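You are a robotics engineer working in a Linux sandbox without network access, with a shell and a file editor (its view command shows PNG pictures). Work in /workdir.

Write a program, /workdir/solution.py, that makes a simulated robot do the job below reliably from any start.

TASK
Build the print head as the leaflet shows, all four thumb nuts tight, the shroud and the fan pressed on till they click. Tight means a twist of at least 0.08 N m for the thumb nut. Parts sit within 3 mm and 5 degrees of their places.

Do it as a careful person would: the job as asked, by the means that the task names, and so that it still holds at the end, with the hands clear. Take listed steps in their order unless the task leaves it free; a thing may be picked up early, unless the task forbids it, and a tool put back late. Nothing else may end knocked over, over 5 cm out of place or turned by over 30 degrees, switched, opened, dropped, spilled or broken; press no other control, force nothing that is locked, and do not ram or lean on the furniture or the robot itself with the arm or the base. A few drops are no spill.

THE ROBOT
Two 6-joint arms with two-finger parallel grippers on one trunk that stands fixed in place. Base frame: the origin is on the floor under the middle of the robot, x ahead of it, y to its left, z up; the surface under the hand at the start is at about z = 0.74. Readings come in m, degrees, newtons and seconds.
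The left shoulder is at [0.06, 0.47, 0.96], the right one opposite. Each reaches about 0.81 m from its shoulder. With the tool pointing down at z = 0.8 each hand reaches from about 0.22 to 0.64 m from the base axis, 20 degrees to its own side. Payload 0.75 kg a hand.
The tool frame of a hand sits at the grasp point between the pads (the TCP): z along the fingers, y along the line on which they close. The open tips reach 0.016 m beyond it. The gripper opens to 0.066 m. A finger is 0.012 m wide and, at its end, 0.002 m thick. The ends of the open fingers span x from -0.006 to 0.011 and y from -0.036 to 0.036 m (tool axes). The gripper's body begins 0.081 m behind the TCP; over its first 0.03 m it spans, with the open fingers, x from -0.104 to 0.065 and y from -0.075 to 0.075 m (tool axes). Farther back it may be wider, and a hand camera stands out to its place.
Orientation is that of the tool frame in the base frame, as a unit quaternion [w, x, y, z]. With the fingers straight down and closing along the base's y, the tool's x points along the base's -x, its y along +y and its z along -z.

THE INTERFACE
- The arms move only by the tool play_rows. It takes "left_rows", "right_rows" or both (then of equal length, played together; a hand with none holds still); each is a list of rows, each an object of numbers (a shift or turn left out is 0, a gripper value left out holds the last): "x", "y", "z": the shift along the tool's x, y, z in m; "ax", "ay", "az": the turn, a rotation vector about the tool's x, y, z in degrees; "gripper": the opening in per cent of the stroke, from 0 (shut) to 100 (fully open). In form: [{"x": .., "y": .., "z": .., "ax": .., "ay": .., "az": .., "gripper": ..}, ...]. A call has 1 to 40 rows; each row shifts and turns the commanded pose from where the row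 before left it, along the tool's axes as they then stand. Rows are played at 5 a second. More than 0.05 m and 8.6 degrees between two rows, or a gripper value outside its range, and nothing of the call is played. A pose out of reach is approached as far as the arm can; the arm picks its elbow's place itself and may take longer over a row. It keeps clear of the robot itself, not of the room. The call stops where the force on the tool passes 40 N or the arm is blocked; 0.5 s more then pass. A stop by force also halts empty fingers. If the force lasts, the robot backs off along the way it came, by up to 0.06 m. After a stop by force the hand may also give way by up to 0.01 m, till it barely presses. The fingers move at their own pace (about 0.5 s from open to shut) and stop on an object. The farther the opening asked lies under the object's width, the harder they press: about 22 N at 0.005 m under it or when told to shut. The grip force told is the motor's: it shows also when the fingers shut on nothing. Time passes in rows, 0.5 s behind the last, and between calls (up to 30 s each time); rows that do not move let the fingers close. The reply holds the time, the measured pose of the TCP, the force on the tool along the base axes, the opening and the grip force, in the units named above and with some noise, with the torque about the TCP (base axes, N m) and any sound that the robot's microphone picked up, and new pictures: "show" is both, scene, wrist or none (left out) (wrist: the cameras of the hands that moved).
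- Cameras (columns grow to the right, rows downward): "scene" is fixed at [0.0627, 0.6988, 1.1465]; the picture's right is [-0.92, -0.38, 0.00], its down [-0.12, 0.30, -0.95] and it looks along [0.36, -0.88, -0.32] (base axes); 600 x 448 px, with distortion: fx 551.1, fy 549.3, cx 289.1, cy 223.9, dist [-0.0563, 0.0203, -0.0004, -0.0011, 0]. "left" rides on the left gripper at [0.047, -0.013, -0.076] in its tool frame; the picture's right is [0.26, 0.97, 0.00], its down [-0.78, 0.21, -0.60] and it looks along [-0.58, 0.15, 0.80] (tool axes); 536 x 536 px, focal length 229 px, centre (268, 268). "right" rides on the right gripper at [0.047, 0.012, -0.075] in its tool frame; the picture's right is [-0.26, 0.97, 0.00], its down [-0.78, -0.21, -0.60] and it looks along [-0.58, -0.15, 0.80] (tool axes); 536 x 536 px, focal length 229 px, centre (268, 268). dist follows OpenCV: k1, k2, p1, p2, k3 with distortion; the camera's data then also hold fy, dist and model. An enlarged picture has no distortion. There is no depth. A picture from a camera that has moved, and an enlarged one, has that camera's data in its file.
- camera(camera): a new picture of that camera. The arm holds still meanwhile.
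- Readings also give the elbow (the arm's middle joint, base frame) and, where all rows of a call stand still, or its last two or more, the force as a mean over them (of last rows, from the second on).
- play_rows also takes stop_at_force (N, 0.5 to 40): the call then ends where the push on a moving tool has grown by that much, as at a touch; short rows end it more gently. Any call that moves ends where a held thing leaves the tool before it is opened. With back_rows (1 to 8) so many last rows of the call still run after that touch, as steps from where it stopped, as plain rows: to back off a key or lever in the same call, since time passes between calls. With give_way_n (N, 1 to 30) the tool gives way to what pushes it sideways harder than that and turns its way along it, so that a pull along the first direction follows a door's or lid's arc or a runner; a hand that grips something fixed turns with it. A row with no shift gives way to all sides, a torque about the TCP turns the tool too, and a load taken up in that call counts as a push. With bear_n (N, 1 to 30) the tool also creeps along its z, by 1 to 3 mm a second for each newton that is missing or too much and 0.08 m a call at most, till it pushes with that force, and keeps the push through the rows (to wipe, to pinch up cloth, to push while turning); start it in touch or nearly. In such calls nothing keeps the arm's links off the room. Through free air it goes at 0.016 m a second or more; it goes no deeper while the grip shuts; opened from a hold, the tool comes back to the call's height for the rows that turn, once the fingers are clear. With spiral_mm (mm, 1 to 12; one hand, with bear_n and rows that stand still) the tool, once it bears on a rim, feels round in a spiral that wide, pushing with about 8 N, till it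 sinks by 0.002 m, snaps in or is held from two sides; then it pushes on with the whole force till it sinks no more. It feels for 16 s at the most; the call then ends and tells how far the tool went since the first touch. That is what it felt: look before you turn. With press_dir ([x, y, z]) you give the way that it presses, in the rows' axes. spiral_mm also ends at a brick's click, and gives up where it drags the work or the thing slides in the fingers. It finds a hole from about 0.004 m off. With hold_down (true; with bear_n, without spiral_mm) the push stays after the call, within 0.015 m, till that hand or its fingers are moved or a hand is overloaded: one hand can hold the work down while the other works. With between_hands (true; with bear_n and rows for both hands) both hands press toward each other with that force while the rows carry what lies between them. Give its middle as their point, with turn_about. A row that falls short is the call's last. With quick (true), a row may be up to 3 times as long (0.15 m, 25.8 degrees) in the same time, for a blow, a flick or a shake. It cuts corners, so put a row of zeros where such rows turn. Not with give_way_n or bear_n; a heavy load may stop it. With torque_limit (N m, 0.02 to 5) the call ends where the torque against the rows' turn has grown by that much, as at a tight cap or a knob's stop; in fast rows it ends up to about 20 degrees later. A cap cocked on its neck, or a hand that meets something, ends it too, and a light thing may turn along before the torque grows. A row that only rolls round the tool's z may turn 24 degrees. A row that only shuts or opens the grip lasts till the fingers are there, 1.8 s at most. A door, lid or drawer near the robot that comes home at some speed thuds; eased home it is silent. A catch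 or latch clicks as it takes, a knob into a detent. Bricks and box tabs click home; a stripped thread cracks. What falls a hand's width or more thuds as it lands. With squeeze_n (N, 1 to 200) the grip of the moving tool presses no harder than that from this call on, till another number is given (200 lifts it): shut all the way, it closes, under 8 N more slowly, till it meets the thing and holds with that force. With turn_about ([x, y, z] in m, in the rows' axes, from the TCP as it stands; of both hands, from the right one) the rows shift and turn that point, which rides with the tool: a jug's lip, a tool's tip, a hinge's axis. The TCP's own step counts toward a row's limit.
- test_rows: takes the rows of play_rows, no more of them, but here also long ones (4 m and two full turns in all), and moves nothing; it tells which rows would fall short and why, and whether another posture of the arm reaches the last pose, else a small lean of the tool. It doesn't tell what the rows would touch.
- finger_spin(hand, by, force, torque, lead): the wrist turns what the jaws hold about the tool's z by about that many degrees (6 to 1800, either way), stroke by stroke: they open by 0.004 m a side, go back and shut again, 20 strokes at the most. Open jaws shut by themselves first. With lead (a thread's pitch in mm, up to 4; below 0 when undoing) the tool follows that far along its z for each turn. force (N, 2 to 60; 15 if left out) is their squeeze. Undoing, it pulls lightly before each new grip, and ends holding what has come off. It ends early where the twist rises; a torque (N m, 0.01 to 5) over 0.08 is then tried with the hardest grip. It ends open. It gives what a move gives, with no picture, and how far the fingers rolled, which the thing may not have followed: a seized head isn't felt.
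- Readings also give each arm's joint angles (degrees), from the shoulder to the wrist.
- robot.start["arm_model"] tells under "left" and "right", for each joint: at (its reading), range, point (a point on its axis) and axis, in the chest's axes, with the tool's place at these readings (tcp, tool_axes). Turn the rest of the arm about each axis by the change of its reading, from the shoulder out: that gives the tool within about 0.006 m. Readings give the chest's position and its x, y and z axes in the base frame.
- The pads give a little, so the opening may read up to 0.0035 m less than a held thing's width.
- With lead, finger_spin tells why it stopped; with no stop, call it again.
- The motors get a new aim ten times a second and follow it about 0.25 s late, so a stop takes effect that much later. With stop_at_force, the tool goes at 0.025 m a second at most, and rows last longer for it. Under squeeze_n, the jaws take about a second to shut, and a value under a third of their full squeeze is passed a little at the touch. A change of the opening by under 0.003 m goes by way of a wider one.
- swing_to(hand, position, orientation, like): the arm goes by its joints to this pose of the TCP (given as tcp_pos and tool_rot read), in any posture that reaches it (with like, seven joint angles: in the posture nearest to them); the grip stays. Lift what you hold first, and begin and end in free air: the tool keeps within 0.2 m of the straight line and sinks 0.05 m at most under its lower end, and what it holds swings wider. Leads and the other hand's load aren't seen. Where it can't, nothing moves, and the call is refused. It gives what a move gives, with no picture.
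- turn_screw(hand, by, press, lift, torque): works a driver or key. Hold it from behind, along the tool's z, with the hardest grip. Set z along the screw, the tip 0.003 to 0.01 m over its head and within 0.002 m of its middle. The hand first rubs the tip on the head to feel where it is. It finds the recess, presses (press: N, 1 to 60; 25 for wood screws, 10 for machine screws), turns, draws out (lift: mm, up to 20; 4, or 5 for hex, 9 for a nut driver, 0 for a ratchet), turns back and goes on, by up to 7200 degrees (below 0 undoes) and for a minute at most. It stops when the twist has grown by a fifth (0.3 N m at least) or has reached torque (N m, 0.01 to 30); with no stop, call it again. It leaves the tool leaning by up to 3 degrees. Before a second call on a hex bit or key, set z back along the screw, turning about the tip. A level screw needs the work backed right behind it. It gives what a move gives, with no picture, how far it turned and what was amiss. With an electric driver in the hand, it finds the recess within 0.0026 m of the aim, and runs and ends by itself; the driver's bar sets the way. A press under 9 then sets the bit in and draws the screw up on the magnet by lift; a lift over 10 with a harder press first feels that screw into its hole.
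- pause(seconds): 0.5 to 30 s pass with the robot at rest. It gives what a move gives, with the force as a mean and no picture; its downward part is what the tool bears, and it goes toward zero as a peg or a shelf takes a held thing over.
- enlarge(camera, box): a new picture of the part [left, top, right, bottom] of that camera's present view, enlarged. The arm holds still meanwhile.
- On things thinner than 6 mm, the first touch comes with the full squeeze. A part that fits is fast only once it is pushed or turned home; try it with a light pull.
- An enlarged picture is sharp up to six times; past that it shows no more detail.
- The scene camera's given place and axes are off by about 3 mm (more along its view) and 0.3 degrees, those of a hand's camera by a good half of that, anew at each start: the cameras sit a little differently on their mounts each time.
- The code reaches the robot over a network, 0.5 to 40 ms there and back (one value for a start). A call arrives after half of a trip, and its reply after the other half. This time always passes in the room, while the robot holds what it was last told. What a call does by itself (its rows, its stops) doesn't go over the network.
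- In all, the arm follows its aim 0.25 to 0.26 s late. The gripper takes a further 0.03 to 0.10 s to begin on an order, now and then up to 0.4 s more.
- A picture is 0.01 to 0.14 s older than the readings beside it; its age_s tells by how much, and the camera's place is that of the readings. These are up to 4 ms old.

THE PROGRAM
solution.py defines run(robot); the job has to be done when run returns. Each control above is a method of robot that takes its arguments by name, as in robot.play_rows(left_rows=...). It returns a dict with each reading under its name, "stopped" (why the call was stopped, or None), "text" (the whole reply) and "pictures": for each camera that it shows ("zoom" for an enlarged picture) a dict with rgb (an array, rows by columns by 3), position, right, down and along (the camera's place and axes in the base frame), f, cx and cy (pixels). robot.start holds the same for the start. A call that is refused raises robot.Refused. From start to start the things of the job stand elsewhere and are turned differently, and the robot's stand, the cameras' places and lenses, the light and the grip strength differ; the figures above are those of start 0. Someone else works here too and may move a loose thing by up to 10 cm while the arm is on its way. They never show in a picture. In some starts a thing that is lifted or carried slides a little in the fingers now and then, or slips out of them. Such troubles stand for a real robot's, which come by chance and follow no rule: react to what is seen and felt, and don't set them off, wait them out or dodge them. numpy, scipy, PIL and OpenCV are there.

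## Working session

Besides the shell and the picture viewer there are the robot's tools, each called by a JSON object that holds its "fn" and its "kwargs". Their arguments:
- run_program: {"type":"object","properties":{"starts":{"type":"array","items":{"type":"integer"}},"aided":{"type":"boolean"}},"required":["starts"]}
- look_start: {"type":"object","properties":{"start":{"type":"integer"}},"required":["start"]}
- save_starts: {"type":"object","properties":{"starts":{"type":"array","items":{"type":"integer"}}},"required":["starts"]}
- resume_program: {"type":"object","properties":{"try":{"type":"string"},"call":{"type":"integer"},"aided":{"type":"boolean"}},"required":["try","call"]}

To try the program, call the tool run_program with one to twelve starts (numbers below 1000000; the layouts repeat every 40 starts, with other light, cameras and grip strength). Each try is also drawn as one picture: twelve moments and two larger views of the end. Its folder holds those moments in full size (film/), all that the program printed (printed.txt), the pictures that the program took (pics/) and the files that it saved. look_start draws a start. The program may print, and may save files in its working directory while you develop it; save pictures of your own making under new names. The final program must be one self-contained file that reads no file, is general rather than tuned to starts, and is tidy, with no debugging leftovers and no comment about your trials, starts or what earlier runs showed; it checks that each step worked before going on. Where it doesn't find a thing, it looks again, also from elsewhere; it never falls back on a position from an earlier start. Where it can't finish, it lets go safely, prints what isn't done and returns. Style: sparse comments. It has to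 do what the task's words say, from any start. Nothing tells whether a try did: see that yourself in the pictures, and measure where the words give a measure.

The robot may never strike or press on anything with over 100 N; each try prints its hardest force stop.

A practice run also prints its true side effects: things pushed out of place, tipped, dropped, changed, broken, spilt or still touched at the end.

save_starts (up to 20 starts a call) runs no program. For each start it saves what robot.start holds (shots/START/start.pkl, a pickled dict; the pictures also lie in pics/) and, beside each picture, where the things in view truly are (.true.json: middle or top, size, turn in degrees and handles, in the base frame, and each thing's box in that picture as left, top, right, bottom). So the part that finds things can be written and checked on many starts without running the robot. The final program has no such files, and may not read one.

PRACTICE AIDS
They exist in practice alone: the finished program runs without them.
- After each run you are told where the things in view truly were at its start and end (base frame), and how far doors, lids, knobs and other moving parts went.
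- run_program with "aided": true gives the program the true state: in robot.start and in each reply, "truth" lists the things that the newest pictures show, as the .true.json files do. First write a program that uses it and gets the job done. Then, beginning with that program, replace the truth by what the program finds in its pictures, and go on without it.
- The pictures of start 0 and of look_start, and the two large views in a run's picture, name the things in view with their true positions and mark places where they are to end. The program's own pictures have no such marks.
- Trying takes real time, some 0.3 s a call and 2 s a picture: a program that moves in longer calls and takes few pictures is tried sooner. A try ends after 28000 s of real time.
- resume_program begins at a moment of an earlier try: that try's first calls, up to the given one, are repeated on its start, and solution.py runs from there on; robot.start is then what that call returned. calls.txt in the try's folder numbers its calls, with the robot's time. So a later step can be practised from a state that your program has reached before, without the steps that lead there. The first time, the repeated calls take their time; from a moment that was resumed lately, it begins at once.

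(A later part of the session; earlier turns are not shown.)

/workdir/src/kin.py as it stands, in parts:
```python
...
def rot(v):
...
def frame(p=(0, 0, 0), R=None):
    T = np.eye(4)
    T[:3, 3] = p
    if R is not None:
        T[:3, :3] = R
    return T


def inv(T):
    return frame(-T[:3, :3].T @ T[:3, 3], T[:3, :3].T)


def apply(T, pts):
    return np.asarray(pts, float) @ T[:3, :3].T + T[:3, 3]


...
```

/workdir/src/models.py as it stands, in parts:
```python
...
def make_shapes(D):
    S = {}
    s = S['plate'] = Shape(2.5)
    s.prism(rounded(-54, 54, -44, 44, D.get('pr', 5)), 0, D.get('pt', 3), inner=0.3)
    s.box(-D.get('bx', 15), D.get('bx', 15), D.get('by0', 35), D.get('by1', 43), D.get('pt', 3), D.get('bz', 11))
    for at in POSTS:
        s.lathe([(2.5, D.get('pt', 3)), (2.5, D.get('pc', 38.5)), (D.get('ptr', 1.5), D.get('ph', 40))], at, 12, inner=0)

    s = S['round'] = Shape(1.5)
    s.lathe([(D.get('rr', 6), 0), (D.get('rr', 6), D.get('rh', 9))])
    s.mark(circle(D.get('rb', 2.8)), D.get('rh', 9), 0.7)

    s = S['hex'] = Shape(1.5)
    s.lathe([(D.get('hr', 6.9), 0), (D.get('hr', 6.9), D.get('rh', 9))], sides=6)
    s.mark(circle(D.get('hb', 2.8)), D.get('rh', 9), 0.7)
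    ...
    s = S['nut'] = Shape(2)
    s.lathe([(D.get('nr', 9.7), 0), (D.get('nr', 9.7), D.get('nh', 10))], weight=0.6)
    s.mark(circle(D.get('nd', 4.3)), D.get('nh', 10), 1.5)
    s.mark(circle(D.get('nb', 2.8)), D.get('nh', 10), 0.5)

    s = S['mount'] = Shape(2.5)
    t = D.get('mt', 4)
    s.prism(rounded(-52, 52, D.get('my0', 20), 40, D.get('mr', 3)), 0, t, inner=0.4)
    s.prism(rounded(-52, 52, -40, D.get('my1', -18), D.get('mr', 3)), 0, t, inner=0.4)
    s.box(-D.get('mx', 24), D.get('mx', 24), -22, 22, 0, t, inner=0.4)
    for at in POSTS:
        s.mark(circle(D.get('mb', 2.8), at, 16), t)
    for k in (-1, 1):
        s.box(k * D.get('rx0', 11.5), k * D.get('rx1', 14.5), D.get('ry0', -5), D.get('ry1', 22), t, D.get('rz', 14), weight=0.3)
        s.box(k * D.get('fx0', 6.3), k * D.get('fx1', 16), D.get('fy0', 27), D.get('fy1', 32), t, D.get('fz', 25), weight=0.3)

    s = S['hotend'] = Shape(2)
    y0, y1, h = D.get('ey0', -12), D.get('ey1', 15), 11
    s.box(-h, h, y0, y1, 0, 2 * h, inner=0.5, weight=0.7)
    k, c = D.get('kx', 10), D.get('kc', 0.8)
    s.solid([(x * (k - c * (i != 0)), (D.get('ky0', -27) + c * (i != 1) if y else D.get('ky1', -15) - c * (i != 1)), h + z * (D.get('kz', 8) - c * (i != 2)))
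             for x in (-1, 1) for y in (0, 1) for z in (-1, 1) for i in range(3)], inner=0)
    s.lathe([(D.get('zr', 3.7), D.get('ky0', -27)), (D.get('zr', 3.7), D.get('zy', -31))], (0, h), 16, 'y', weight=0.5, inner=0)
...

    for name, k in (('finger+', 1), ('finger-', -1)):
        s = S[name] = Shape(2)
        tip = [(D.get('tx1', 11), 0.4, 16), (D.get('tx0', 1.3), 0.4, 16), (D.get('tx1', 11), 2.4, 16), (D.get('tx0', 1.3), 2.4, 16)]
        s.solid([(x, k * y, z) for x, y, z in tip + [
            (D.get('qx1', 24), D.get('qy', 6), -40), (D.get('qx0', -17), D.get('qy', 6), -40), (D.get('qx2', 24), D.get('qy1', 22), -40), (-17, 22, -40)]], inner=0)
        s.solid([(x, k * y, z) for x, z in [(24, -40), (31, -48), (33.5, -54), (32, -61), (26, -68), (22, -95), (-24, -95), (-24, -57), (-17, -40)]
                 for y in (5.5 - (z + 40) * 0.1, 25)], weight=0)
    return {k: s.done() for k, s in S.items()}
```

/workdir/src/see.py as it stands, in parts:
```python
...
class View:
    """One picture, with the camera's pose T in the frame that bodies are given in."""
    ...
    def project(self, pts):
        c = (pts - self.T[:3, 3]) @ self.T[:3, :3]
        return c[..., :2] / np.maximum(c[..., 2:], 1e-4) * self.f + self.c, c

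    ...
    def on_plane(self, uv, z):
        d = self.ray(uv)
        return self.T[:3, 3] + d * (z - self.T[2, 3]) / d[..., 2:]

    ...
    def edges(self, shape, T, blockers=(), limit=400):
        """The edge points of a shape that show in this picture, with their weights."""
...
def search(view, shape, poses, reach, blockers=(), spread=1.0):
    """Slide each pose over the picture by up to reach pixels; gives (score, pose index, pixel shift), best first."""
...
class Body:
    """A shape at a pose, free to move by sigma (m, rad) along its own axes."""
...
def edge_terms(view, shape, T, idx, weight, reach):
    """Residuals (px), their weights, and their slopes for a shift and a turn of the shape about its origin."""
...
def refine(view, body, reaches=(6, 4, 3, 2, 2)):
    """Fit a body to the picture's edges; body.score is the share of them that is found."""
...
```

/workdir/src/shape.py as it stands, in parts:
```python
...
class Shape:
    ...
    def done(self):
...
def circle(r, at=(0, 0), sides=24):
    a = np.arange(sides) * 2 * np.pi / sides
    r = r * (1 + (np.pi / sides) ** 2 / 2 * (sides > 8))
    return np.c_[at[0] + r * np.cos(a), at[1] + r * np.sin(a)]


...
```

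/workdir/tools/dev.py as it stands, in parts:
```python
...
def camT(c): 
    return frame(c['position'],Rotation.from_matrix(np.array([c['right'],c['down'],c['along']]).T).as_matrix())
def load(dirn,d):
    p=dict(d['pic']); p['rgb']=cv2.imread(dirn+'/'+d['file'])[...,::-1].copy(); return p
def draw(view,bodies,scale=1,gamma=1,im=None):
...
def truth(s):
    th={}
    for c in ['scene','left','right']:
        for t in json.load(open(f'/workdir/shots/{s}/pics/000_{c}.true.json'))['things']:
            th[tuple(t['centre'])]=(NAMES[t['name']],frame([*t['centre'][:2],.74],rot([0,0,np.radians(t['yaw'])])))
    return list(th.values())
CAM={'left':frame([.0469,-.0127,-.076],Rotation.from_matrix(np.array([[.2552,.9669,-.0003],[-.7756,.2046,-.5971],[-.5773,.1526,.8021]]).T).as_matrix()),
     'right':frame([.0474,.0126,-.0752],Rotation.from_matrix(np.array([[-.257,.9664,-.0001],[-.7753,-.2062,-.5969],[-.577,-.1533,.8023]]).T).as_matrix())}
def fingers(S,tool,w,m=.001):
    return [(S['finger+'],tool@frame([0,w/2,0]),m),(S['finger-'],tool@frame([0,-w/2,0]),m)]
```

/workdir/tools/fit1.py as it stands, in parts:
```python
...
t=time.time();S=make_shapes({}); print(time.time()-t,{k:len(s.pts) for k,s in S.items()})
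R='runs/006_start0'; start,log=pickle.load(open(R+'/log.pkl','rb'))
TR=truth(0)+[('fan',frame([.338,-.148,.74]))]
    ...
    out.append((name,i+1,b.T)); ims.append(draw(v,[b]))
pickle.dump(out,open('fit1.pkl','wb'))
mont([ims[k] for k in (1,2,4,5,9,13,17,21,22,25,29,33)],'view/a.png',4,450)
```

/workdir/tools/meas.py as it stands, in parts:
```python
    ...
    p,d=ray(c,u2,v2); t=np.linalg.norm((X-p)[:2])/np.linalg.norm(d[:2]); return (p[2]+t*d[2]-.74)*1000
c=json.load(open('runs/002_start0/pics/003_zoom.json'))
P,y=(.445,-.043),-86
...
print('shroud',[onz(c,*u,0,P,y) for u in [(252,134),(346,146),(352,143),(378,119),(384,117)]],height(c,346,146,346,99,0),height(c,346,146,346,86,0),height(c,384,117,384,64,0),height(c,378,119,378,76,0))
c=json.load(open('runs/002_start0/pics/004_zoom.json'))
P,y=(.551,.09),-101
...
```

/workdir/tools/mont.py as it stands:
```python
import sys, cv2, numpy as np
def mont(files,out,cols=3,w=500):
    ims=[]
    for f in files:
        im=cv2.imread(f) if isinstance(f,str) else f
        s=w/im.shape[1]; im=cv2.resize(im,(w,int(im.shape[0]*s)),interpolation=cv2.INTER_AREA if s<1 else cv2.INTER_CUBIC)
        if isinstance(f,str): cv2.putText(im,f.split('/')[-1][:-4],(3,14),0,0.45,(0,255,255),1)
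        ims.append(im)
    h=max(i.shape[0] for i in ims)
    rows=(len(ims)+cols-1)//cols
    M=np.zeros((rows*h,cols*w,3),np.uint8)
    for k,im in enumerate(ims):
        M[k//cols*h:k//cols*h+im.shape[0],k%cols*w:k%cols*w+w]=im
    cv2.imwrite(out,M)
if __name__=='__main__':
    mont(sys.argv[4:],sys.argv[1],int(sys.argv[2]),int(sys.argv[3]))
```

View /workdir/view/a.png

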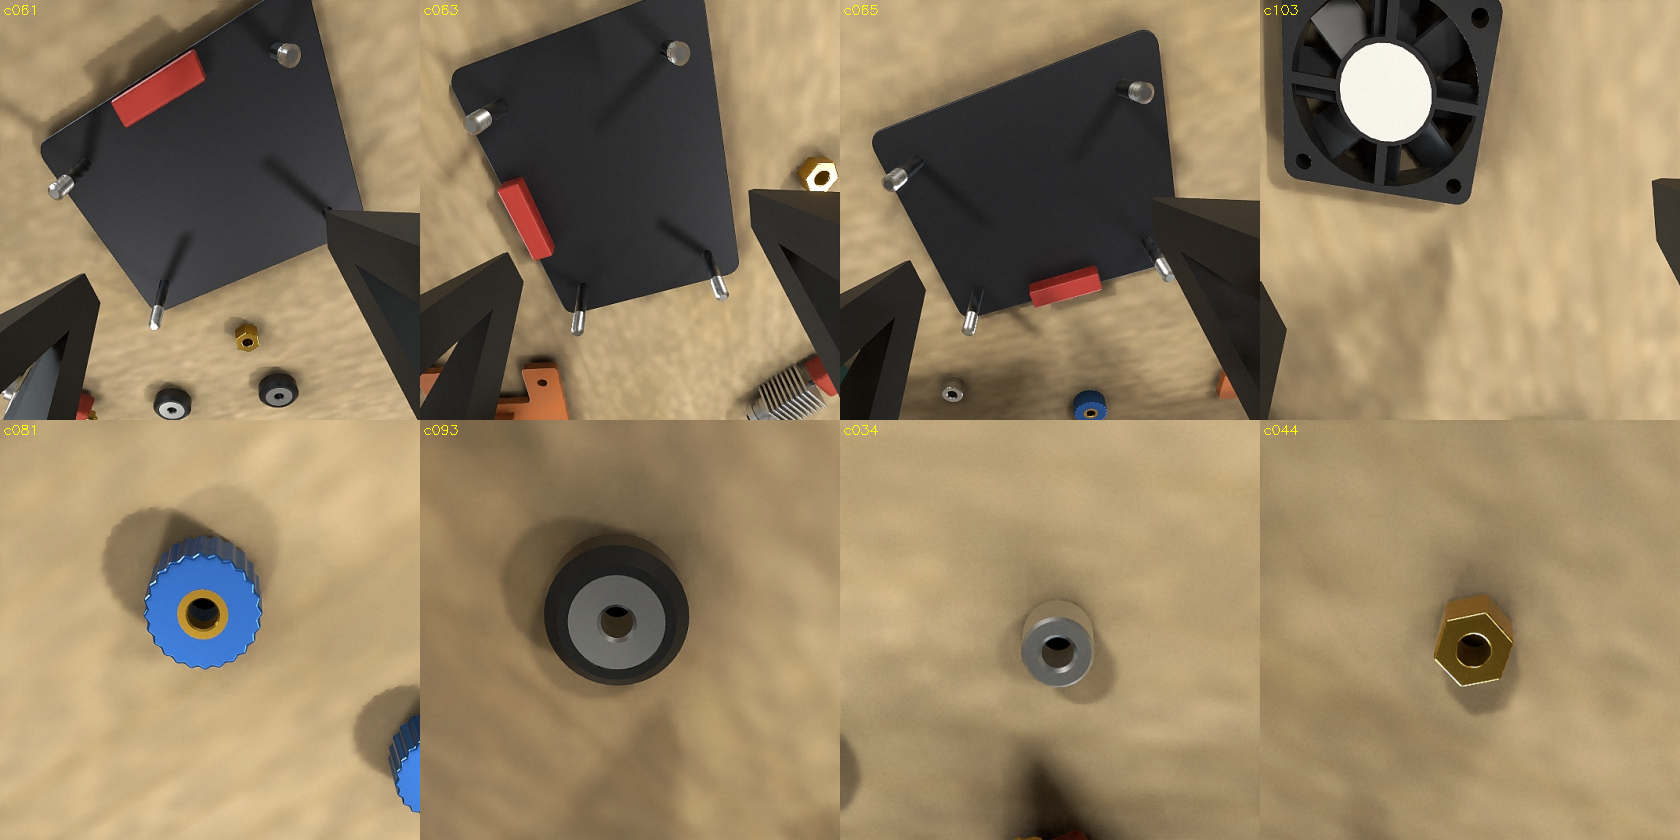

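```bash
cd /workdir; python3 tools/fit1.py
```

```text
0.10447072982788086 {'plate': 1190, 'round': 216, 'hex': 120, 'wheel': 360, 'nut': 216, 'mount': 720, 'hotend': 692, 'shroud': 384, 'fan': 328, 'finger+': 132, 'finger-': 132}
mount 11 0.58 0.65 [ 0.85  1.    4.24  1.37 -0.31 -2.77] 0.07
mount 13 0.63 0.61 [ 1.34  1.43  4.36  1.08  0.04 -2.81] 0.06
mount 15 0.58 0.61 [ 1.88  0.56  3.59  0.83 -1.19 -2.88] 0.05
mount 17 0.54 0.58 [ 1.32 -0.4   4.48  1.8  -0.02 -2.76] 0.05
hotend 21 0.41 0.48 [ 0.08  1.29  1.5   0.05  4.62 -1.87] 0.05
hotend 23 0.48 0.57 [ 1.93  1.97  1.35  0.03 -0.12 -3.09] 0.05
hotend 25 0.42 0.48 [ 2.69  1.3   2.85 -0.19  0.72 -3.  ] 0.05
hotend 27 0.38 0.54 [-0.55 -1.22 -2.46 -4.35  6.35 -2.98] 0.05
round 31 0.56 0.73 [ 1.19  2.2  -2.19  1.53  0.02  2.26] 0.04
round 33 0.54 0.71 [ 3.01  1.24 -2.02  0.72 -1.14 -6.55] 0.04
round 35 0.56 0.72 [ 1.99 -0.88 -1.59 -1.47  1.19  3.79] 0.04
round 37 0.62 0.71 [-0.22 -0.46 -2.58  1.5   1.78  3.31] 0.04
hex 41 0.51 0.81 [ 0.08  1.08 -1.31  0.8   0.82 -2.49] 0.04
hex 43 0.52 0.78 [ 2.91  1.68 -5.   -0.7   2.01 -3.16] 0.04
hex 45 0.48 0.82 [ 2.26 -1.42 -3.88  1.56  2.9  -3.62] 0.04
hex 47 0.54 0.80 [ 0.59 -1.13 -0.81  0.6   1.61 -3.44] 0.04
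plate 60 0.44 0.68 [ 4.91 -1.69  0.19 -2.42 -1.36  1.2 ] 0.05
plate 62 0.45 0.71 [ 4.13 -5.33 -0.3  -2.23 -0.94  1.2 ] 0.05
plate 64 0.48 0.70 [ 0.06 -4.65  0.34 -2.17 -1.    1.14] 0.05
plate 66 0.48 0.69 [ 0.09 -0.44 -0.27 -2.01 -1.34  1.24] 0.05
shroud 70 0.61 0.55 [ 1.66 -1.52 -3.93 -1.7   3.66  1.  ] 0.05
shroud 72 0.68 0.68 [ 3.33 -4.84 -2.91 -1.77 -1.73  1.59] 0.06
shroud 74 0.62 0.71 [-1.37 -3.69 -2.26 -2.   -0.28  1.48] 0.05
shroud 76 0.65 0.78 [ 0.31  0.14 -1.72 -1.94 -1.44  1.63] 0.05
nut 80 0.80 0.90 [ 3.95 -1.34 -3.45 -2.74 -2.05 -6.33] 0.04
nut 82 0.76 0.86 [ 3.16 -3.35 -5.43 -2.25 -0.32  3.05] 0.04
nut 84 0.76 0.88 [-0.13 -3.61 -5.65 -1.28 -0.1   3.06] 0.04
nut 86 0.78 0.88 [-0.27 -0.19 -3.65 -0.5  -1.02 -3.13] 0.04
wheel 90 0.65 0.79 [ 2.6  -1.64 -1.26 -1.89 -0.14 -2.69] 0.04
wheel 92 0.66 0.83 [ 0.36 -4.24 -0.63 -1.91 -0.12  4.82] 0.04
wheel 94 0.65 0.81 [-3.19 -1.72 -0.44 -1.68 -0.1   2.6 ] 0.04
wheel 96 0.62 0.80 [-1.3   1.19 -0.88 -1.84 -0.21 -3.01] 0.04
fan 100 0.54 0.91 [  6.02  -0.9   -1.16  -1.74  -1.51 -17.14] 0.08
fan 102 0.60 0.93 [  5.43  -4.46  -1.3   -1.74  -1.23 -17.06] 0.08
fan 104 0.59 0.91 [  1.07  -4.08  -1.34  -1.61  -1.14 -17.09] 0.08
fan 106 0.62 0.91 [  1.16   0.01  -1.37  -1.33  -1.41 -17.07] 0.09
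```

View /workdir/view/a.png

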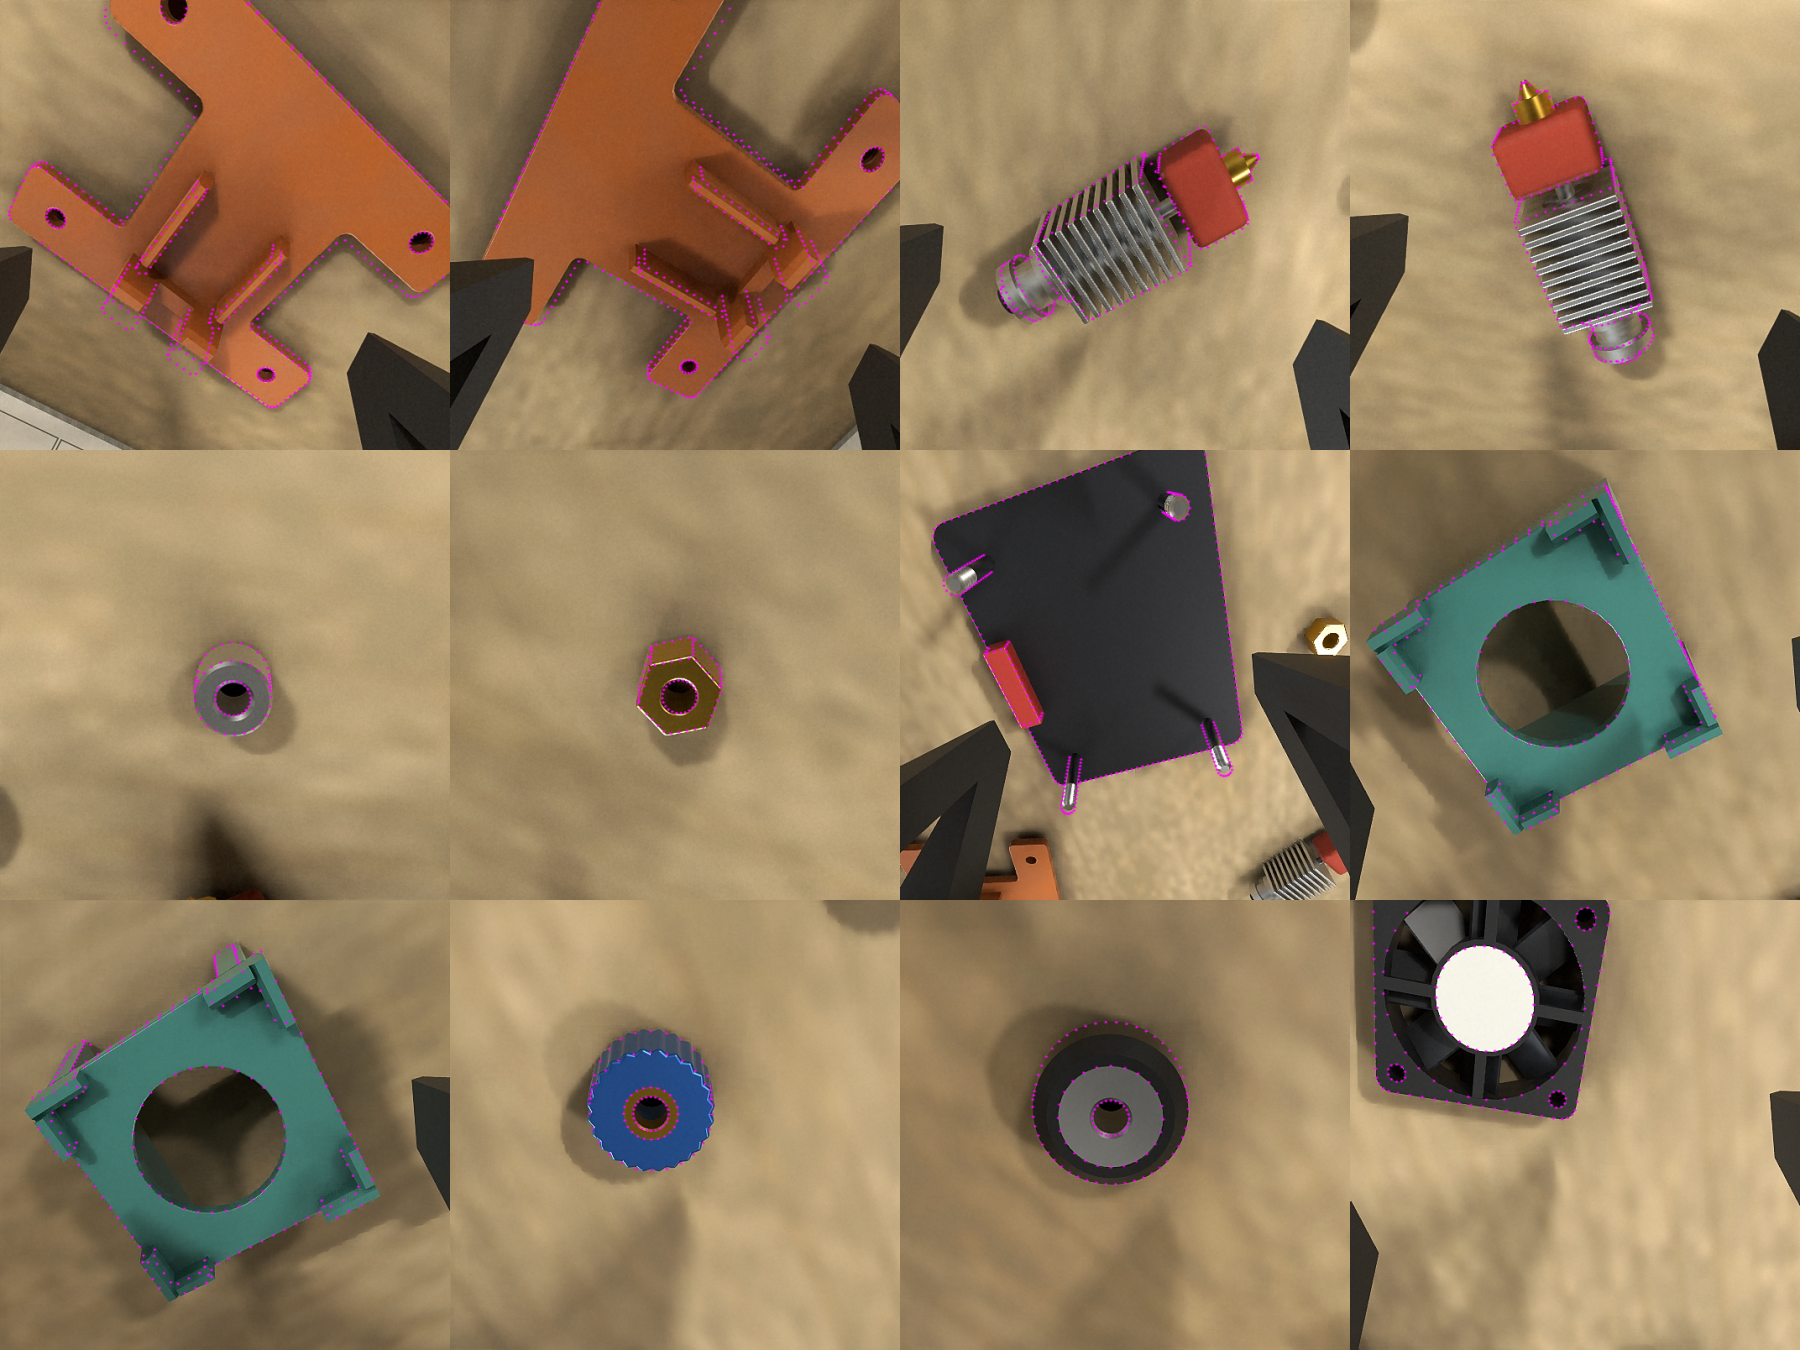

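```bash
cd /workdir; cat > tools/fit2.py <<'EOF'
from dev import *
import re,time
src=open('/workdir/src/models.py').read()
body=src[src.index('    S = {}\n')+11:src.index('    return {k')]
blocks=body.split('\n\n')
def builder(name):
    b=[x for x in blocks if "S['%s']"%name in x or (name=='finger' and 'finger+' in x)][0]
    ns=dict(globals()); exec('def f(D):\n    S={}\n'+b+'\n    return {k:s.done() for k,s in S.items()}\n',ns)
    return ns['f'],{k:float(v) for k,v in re.findall(r"D\.get\('(\w+)', (-?[\d.]+)\)",b)}
def objective(s,views,sig):
    tot=0
    for v,b in views:
        idx,w=v.edges(s,b.T,b.blockers,3000)
        if len(idx)<5: continue
        px=v.f/np.linalg.norm(b.T[:3,3]-v.T[:3,3])/1000
        r,ww,_=edge_terms(v,s,b.T,idx,w,max(2,2*sig*px))
        tot+=(ww*np.exp(-(r/(sig*px))**2)-.35*w).sum()
    return tot
if __name__=='__main__':
  S=make_shapes({})
  R='runs/006_start0'; start,log=pickle.load(open(R+'/log.pkl','rb'))
  fits=pickle.load(open('fit1.pkl','rb')); TR=truth(0)+[('fan',frame([.338,-.146,.74],rot([0,0,-.32])))]
  side=[]
  for f in ['runs/002_start0/pics/003_zoom','runs/002_start0/pics/004_zoom','runs/002_start0/pics/005_zoom','runs/003_start0/pics/016_zoom']:
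    p=json.load(open(f+'.json')); p['rgb']=cv2.imread(f+'.png')[...,::-1].copy(); side.append(View(p,camT(p)))
  ims=[]
  for name in sys.argv[1:]:
    f,D=builder(name); s=f(D)[name]; views=[]
    for n,i,T in fits:
        if n==name:
            v=View(load(R,log[i]),camT(log[i]['pic'])); views.append((v,Body(s,T,[.01]*3+[.05]*3,fingers(S,v.T@inv(CAM[log[i]['h']]),.066))))
    for v in side:
        for n,T in TR:
            uv=v.project(apply(T,s.centre))[0]
            if n==name and (uv>40).all() and (uv<v.size-40).all():
                sc,k,sh=search(v,s,[T],40,(),2)[0]; T=T.copy(); c=apply(T,s.centre); T[:3,3]+=v.on_plane(v.project(c)[0]+sh,c[2])-c
                views.append((v,Body(s,T,[.005,.005,.001,.004,.004,.02])))
    for rng,step,sig in((4,.5,.5),(1.5,.25,.3),(.5,.1,.2),(.3,.1,.2)):
        s=f(D)[name]
        for v,b in views: b.shape=s; refine(v,b,(5,4,3,2,2))
        for k in D:
            vals=D[k]+np.arange(-rng,rng+1e-6,step); sc=[]
            for x in vals:
                try: sc.append(objective(f({**D,k:x})[name],views,sig)-.3*abs(x-D[k]) if x*D[k]>0 and abs(x)>.3 else -1e9)
                except Exception: sc.append(-1e9)
            D[k]=round(float(vals[np.argmax(sc)]),2)
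    s=f(D)[name]
    for v,b in views: b.shape=s; refine(v,b,(5,4,3,2,2))
    print(name,D,[round(b.score,2) for v,b in views],flush=True)
    ims+=[draw(v,[b],gamma=.8) for v,b in (views[1],views[4] if len(views)>4 else views[2])]
  mont(ims,'view/%s.png'%sys.argv[1],4 if len(ims)>6 else 3,450 if len(ims)>6 else 600)
EOF
sed -i "s/'my1', -18/'my1', -20/; s/'mx', 24/'mx', 23/; s/'fz', 25/'fz', 22/;s/'fy0', 27/'fy0', 26/" src/models.py
(python3 tools/fit2.py plate round hex wheel nut fan > o1.txt 2>&1 &) ; time python3 tools/fit2.py mount hotend shroud; cat o1.txt
```

```text
mount {'mt': 4.2, 'my0': 20.0, 'mr': 3.1, 'my1': -20.0, 'mx': 23.0, 'mb': 2.9, 'rx0': 12.25, 'rx1': 13.9, 'ry0': -8.15, 'ry1': 19.1, 'rz': 14.5, 'fx0': 10.35, 'fx1': 14.75, 'fy0': 28.5, 'fy1': 28.75, 'fz': 20.25} [0.87, 0.85, 0.86, 0.86, 0.81]
hotend {'ey0': -8.8, 'ey1': 15.0, 'kx': 9.9, 'kc': 0.8, 'ky0': -27.1, 'ky1': -14.5, 'kz': 7.6, 'zr': 3.8, 'zy': -31.25, 'zr1': 2.45, 'gy0': 16.7, 'gy1': 26.6, 'gy2': 30.6, 'cr': 3.35, 'cy': 33.75} [0.72, 0.71, 0.76, 0.52, 0.78]
shroud {'sa': 23.0, 'sz0': 23.1, 'sz1': 26.0, 'sb': 14.0, 'sx0': 15.0, 'sx1': 20.0, 'sy': 23.0, 'si': 23.05, 'sl': 12.25, 'sz2': 31.25} [0.59, 0.79, 0.88, 0.87, 0.84]
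plate {'pr': 5.7, 'pt': 3.0, 'bx': 16.0, 'by0': 34.5, 'by1': 43.25, 'bz': 11.6, 'pc': 36.75, 'ptr': 0.4, 'ph': 38.4} [0.74, 0.8, 0.82, 0.79, 0.8]
round {'rr': 6.0, 'rh': 9.0, 'rb': 2.8} [0.74, 0.7, 0.71, 0.71, 0.75, 0.76]
hex {'hr': 6.9, 'rh': 9.0, 'hb': 2.8} [0.81, 0.76, 0.81, 0.8, 0.83, 0.87]
wheel {'wr0': 9.95, 'wc': 2.2, 'wh': 10.0, 'wd': 8.0, 'wb': 3.3} [0.85, 0.88, 0.85, 0.84, 0.91, 0.88, 0.9, 0.87]
nut {'nr': 9.7, 'nh': 10.0, 'nd': 4.3, 'nb': 4.3} [0.92, 0.91, 0.92, 0.92, 0.95, 0.94, 0.95, 0.95, 0.96]
fan {'ar': 3.0, 'ah': 10.0, 'al': 9.0, 'ab': 18.35, 'ac': 1.6} [0.92, 0.95, 0.93, 0.92, 0.93]
real	0m48.727s
user	0m48.084s
sys	0m0.284s
```

View /workdir/view/mount.png

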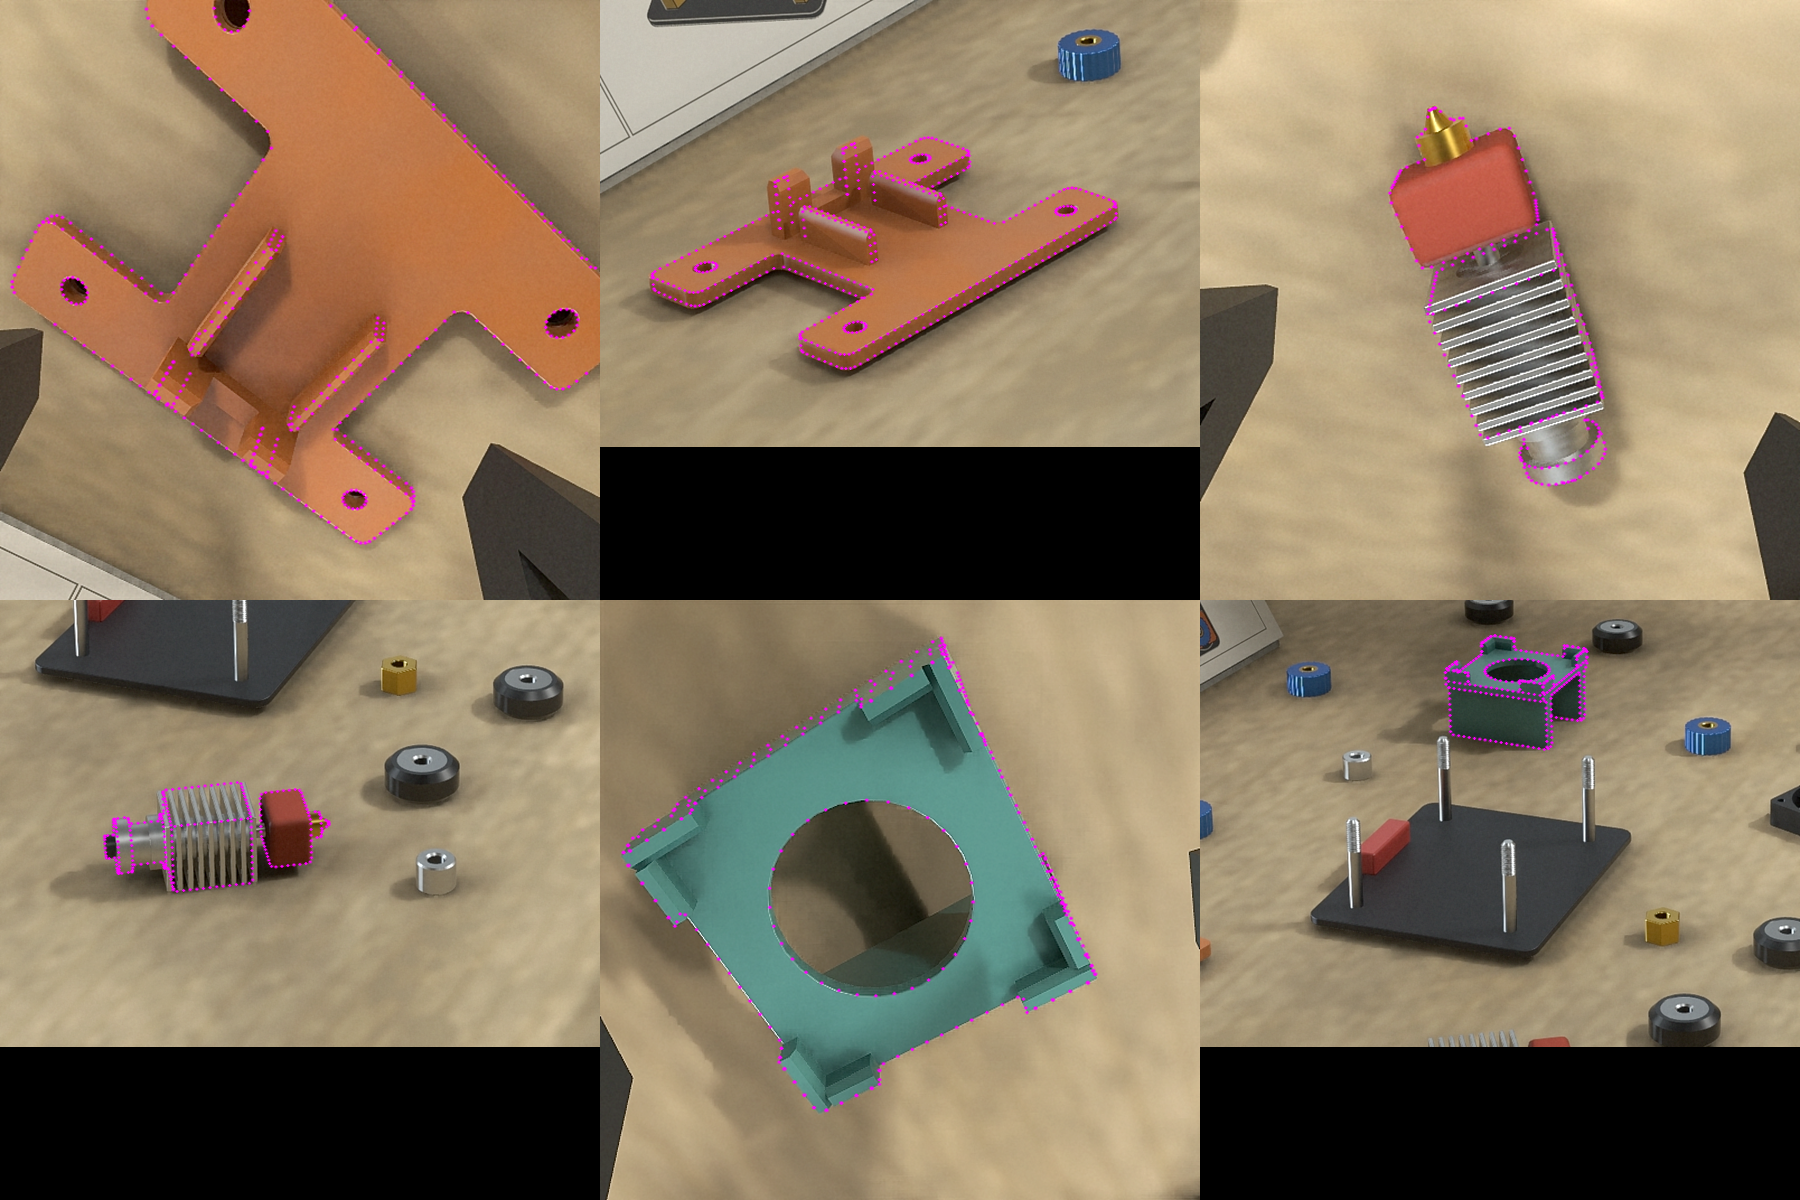

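```bash
cd /workdir; cat > tools/rect.py <<'EOF'
from dev import *
from fit2 import builder
def rect(v,T,o,a,b,ra,rb,s=12,title=''):
    A,B=np.meshgrid(np.arange(ra[0],ra[1],1/s),np.arange(rb[1],rb[0],-1/s))
    P=(np.array(o)+A[...,None]*np.array(a)+B[...,None]*np.array(b))/1000
    uv=v.project(apply(T,P))[0].astype(np.float32)
    im=cv2.remap(v.rgb[...,::-1].copy(),uv[...,0],uv[...,1],cv2.INTER_CUBIC)
    g=cv2.createCLAHE(3,(3,3)).apply(cv2.cvtColor(im,cv2.COLOR_BGR2GRAY)); im=cv2.addWeighted(im,.4,cv2.cvtColor(g,cv2.COLOR_GRAY2BGR),.8,0)
    for x in range(-60,61,5):
        for y in range(-60,61,5):
            p=(int((x-ra[0])*s),int((rb[1]-y)*s)); cv2.circle(im,p,1,(255,255,0),-1)
        cv2.putText(im,str(x),(int((x-ra[0])*s)-6,im.shape[0]-3),0,.35,(0,255,255)); cv2.putText(im,str(x),(0,int((rb[1]-x)*s)+3),0,.35,(0,255,255))
    cv2.putText(im,title,(30,14),0,.5,(255,255,255))
    return im
if __name__=='__main__':
    S=make_shapes({}); R='runs/006_start0'; start,log=pickle.load(open(R+'/log.pkl','rb'))
    fits=pickle.load(open('fit1.pkl','rb')); TR=dict(truth(0))
    def hv(name,k):
        n,i,T=[f for f in fits if f[0]==name][k]; v=View(load(R,log[i]),camT(log[i]['pic']))
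        b=Body(S[name],T,[.01]*3+[.05]*3,fingers(S,v.T@inv(CAM[log[i]['h']]),.066)); refine(v,b); refine(v,b); return v,b.T
    def sv(name,f):
        p=json.load(open(f+'.json')); p['rgb']=cv2.imread(f+'.png')[...,::-1].copy(); v=View(p,camT(p)); T=TR[name]; s=S[name]
        sc,k,sh=search(v,s,[T],40,(),2)[0]; T=T.copy(); c=apply(T,s.centre); T[:3,3]+=v.on_plane(v.project(c)[0]+sh,c[2])-c
        b=Body(s,T,[.005,.005,.001,.004,.004,.02]); refine(v,b); refine(v,b); return v,b.T
    X,Y,Z=np.eye(3); P='runs/002_start0/pics/00%d_zoom'
    m=sv('mount',P%4); pl=sv('plate',P%3); sh=sv('shroud',P%3)
    ims=[rect(*m,(-14,0,0),Y,Z,(-10,40),(-5,30),title='mount x=-14: y,z'),
         rect(*hv('mount',1),(0,0,14),X,Y,(-25,25),(-8,27),title='mount z=14'),
         rect(*hv('mount',1),(0,22,0),X,Z,(-25,25),(-5,30),title='mount y=22: x,z'),
         rect(*hv('mount',0),(0,0,25.5),X,Y,(-25,25),(5,40),title='mount z=25.5'),
         rect(*hv('hotend',0),(0,0,11),Y,X,(-10,40),(-17,18),title='hotend z=11'),
         rect(*hv('hotend',0),(0,0,22),Y,X,(-30,20),(-17,18),title='hotend z=22'),
         rect(*hv('shroud',1),(0,0,31),X,Y,(-25,25),(-25,10),title='shroud z=31'),
         rect(*sh,(0,23,0),X,Z,(-25,25),(-2,33),title='shroud y=23'),
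         rect(*pl,(-40,0,0),Y,Z,(-55,-5),(8,43),title='post'),]
    mont(ims,'view/a.png',3,600)
EOF
sed -i "s/'pr', 5/'pr', 6/; s/'bx', 15/'bx', 16/g; s/'bz', 11/'bz', 11.5/; s/'ph', 40/'ph', 39/; s/'pc', 38.5/'pc', 37/; s/'ry0', -5/'ry0', -4/" src/models.py; python3 tools/rect.py
```

```text
(no output)
```

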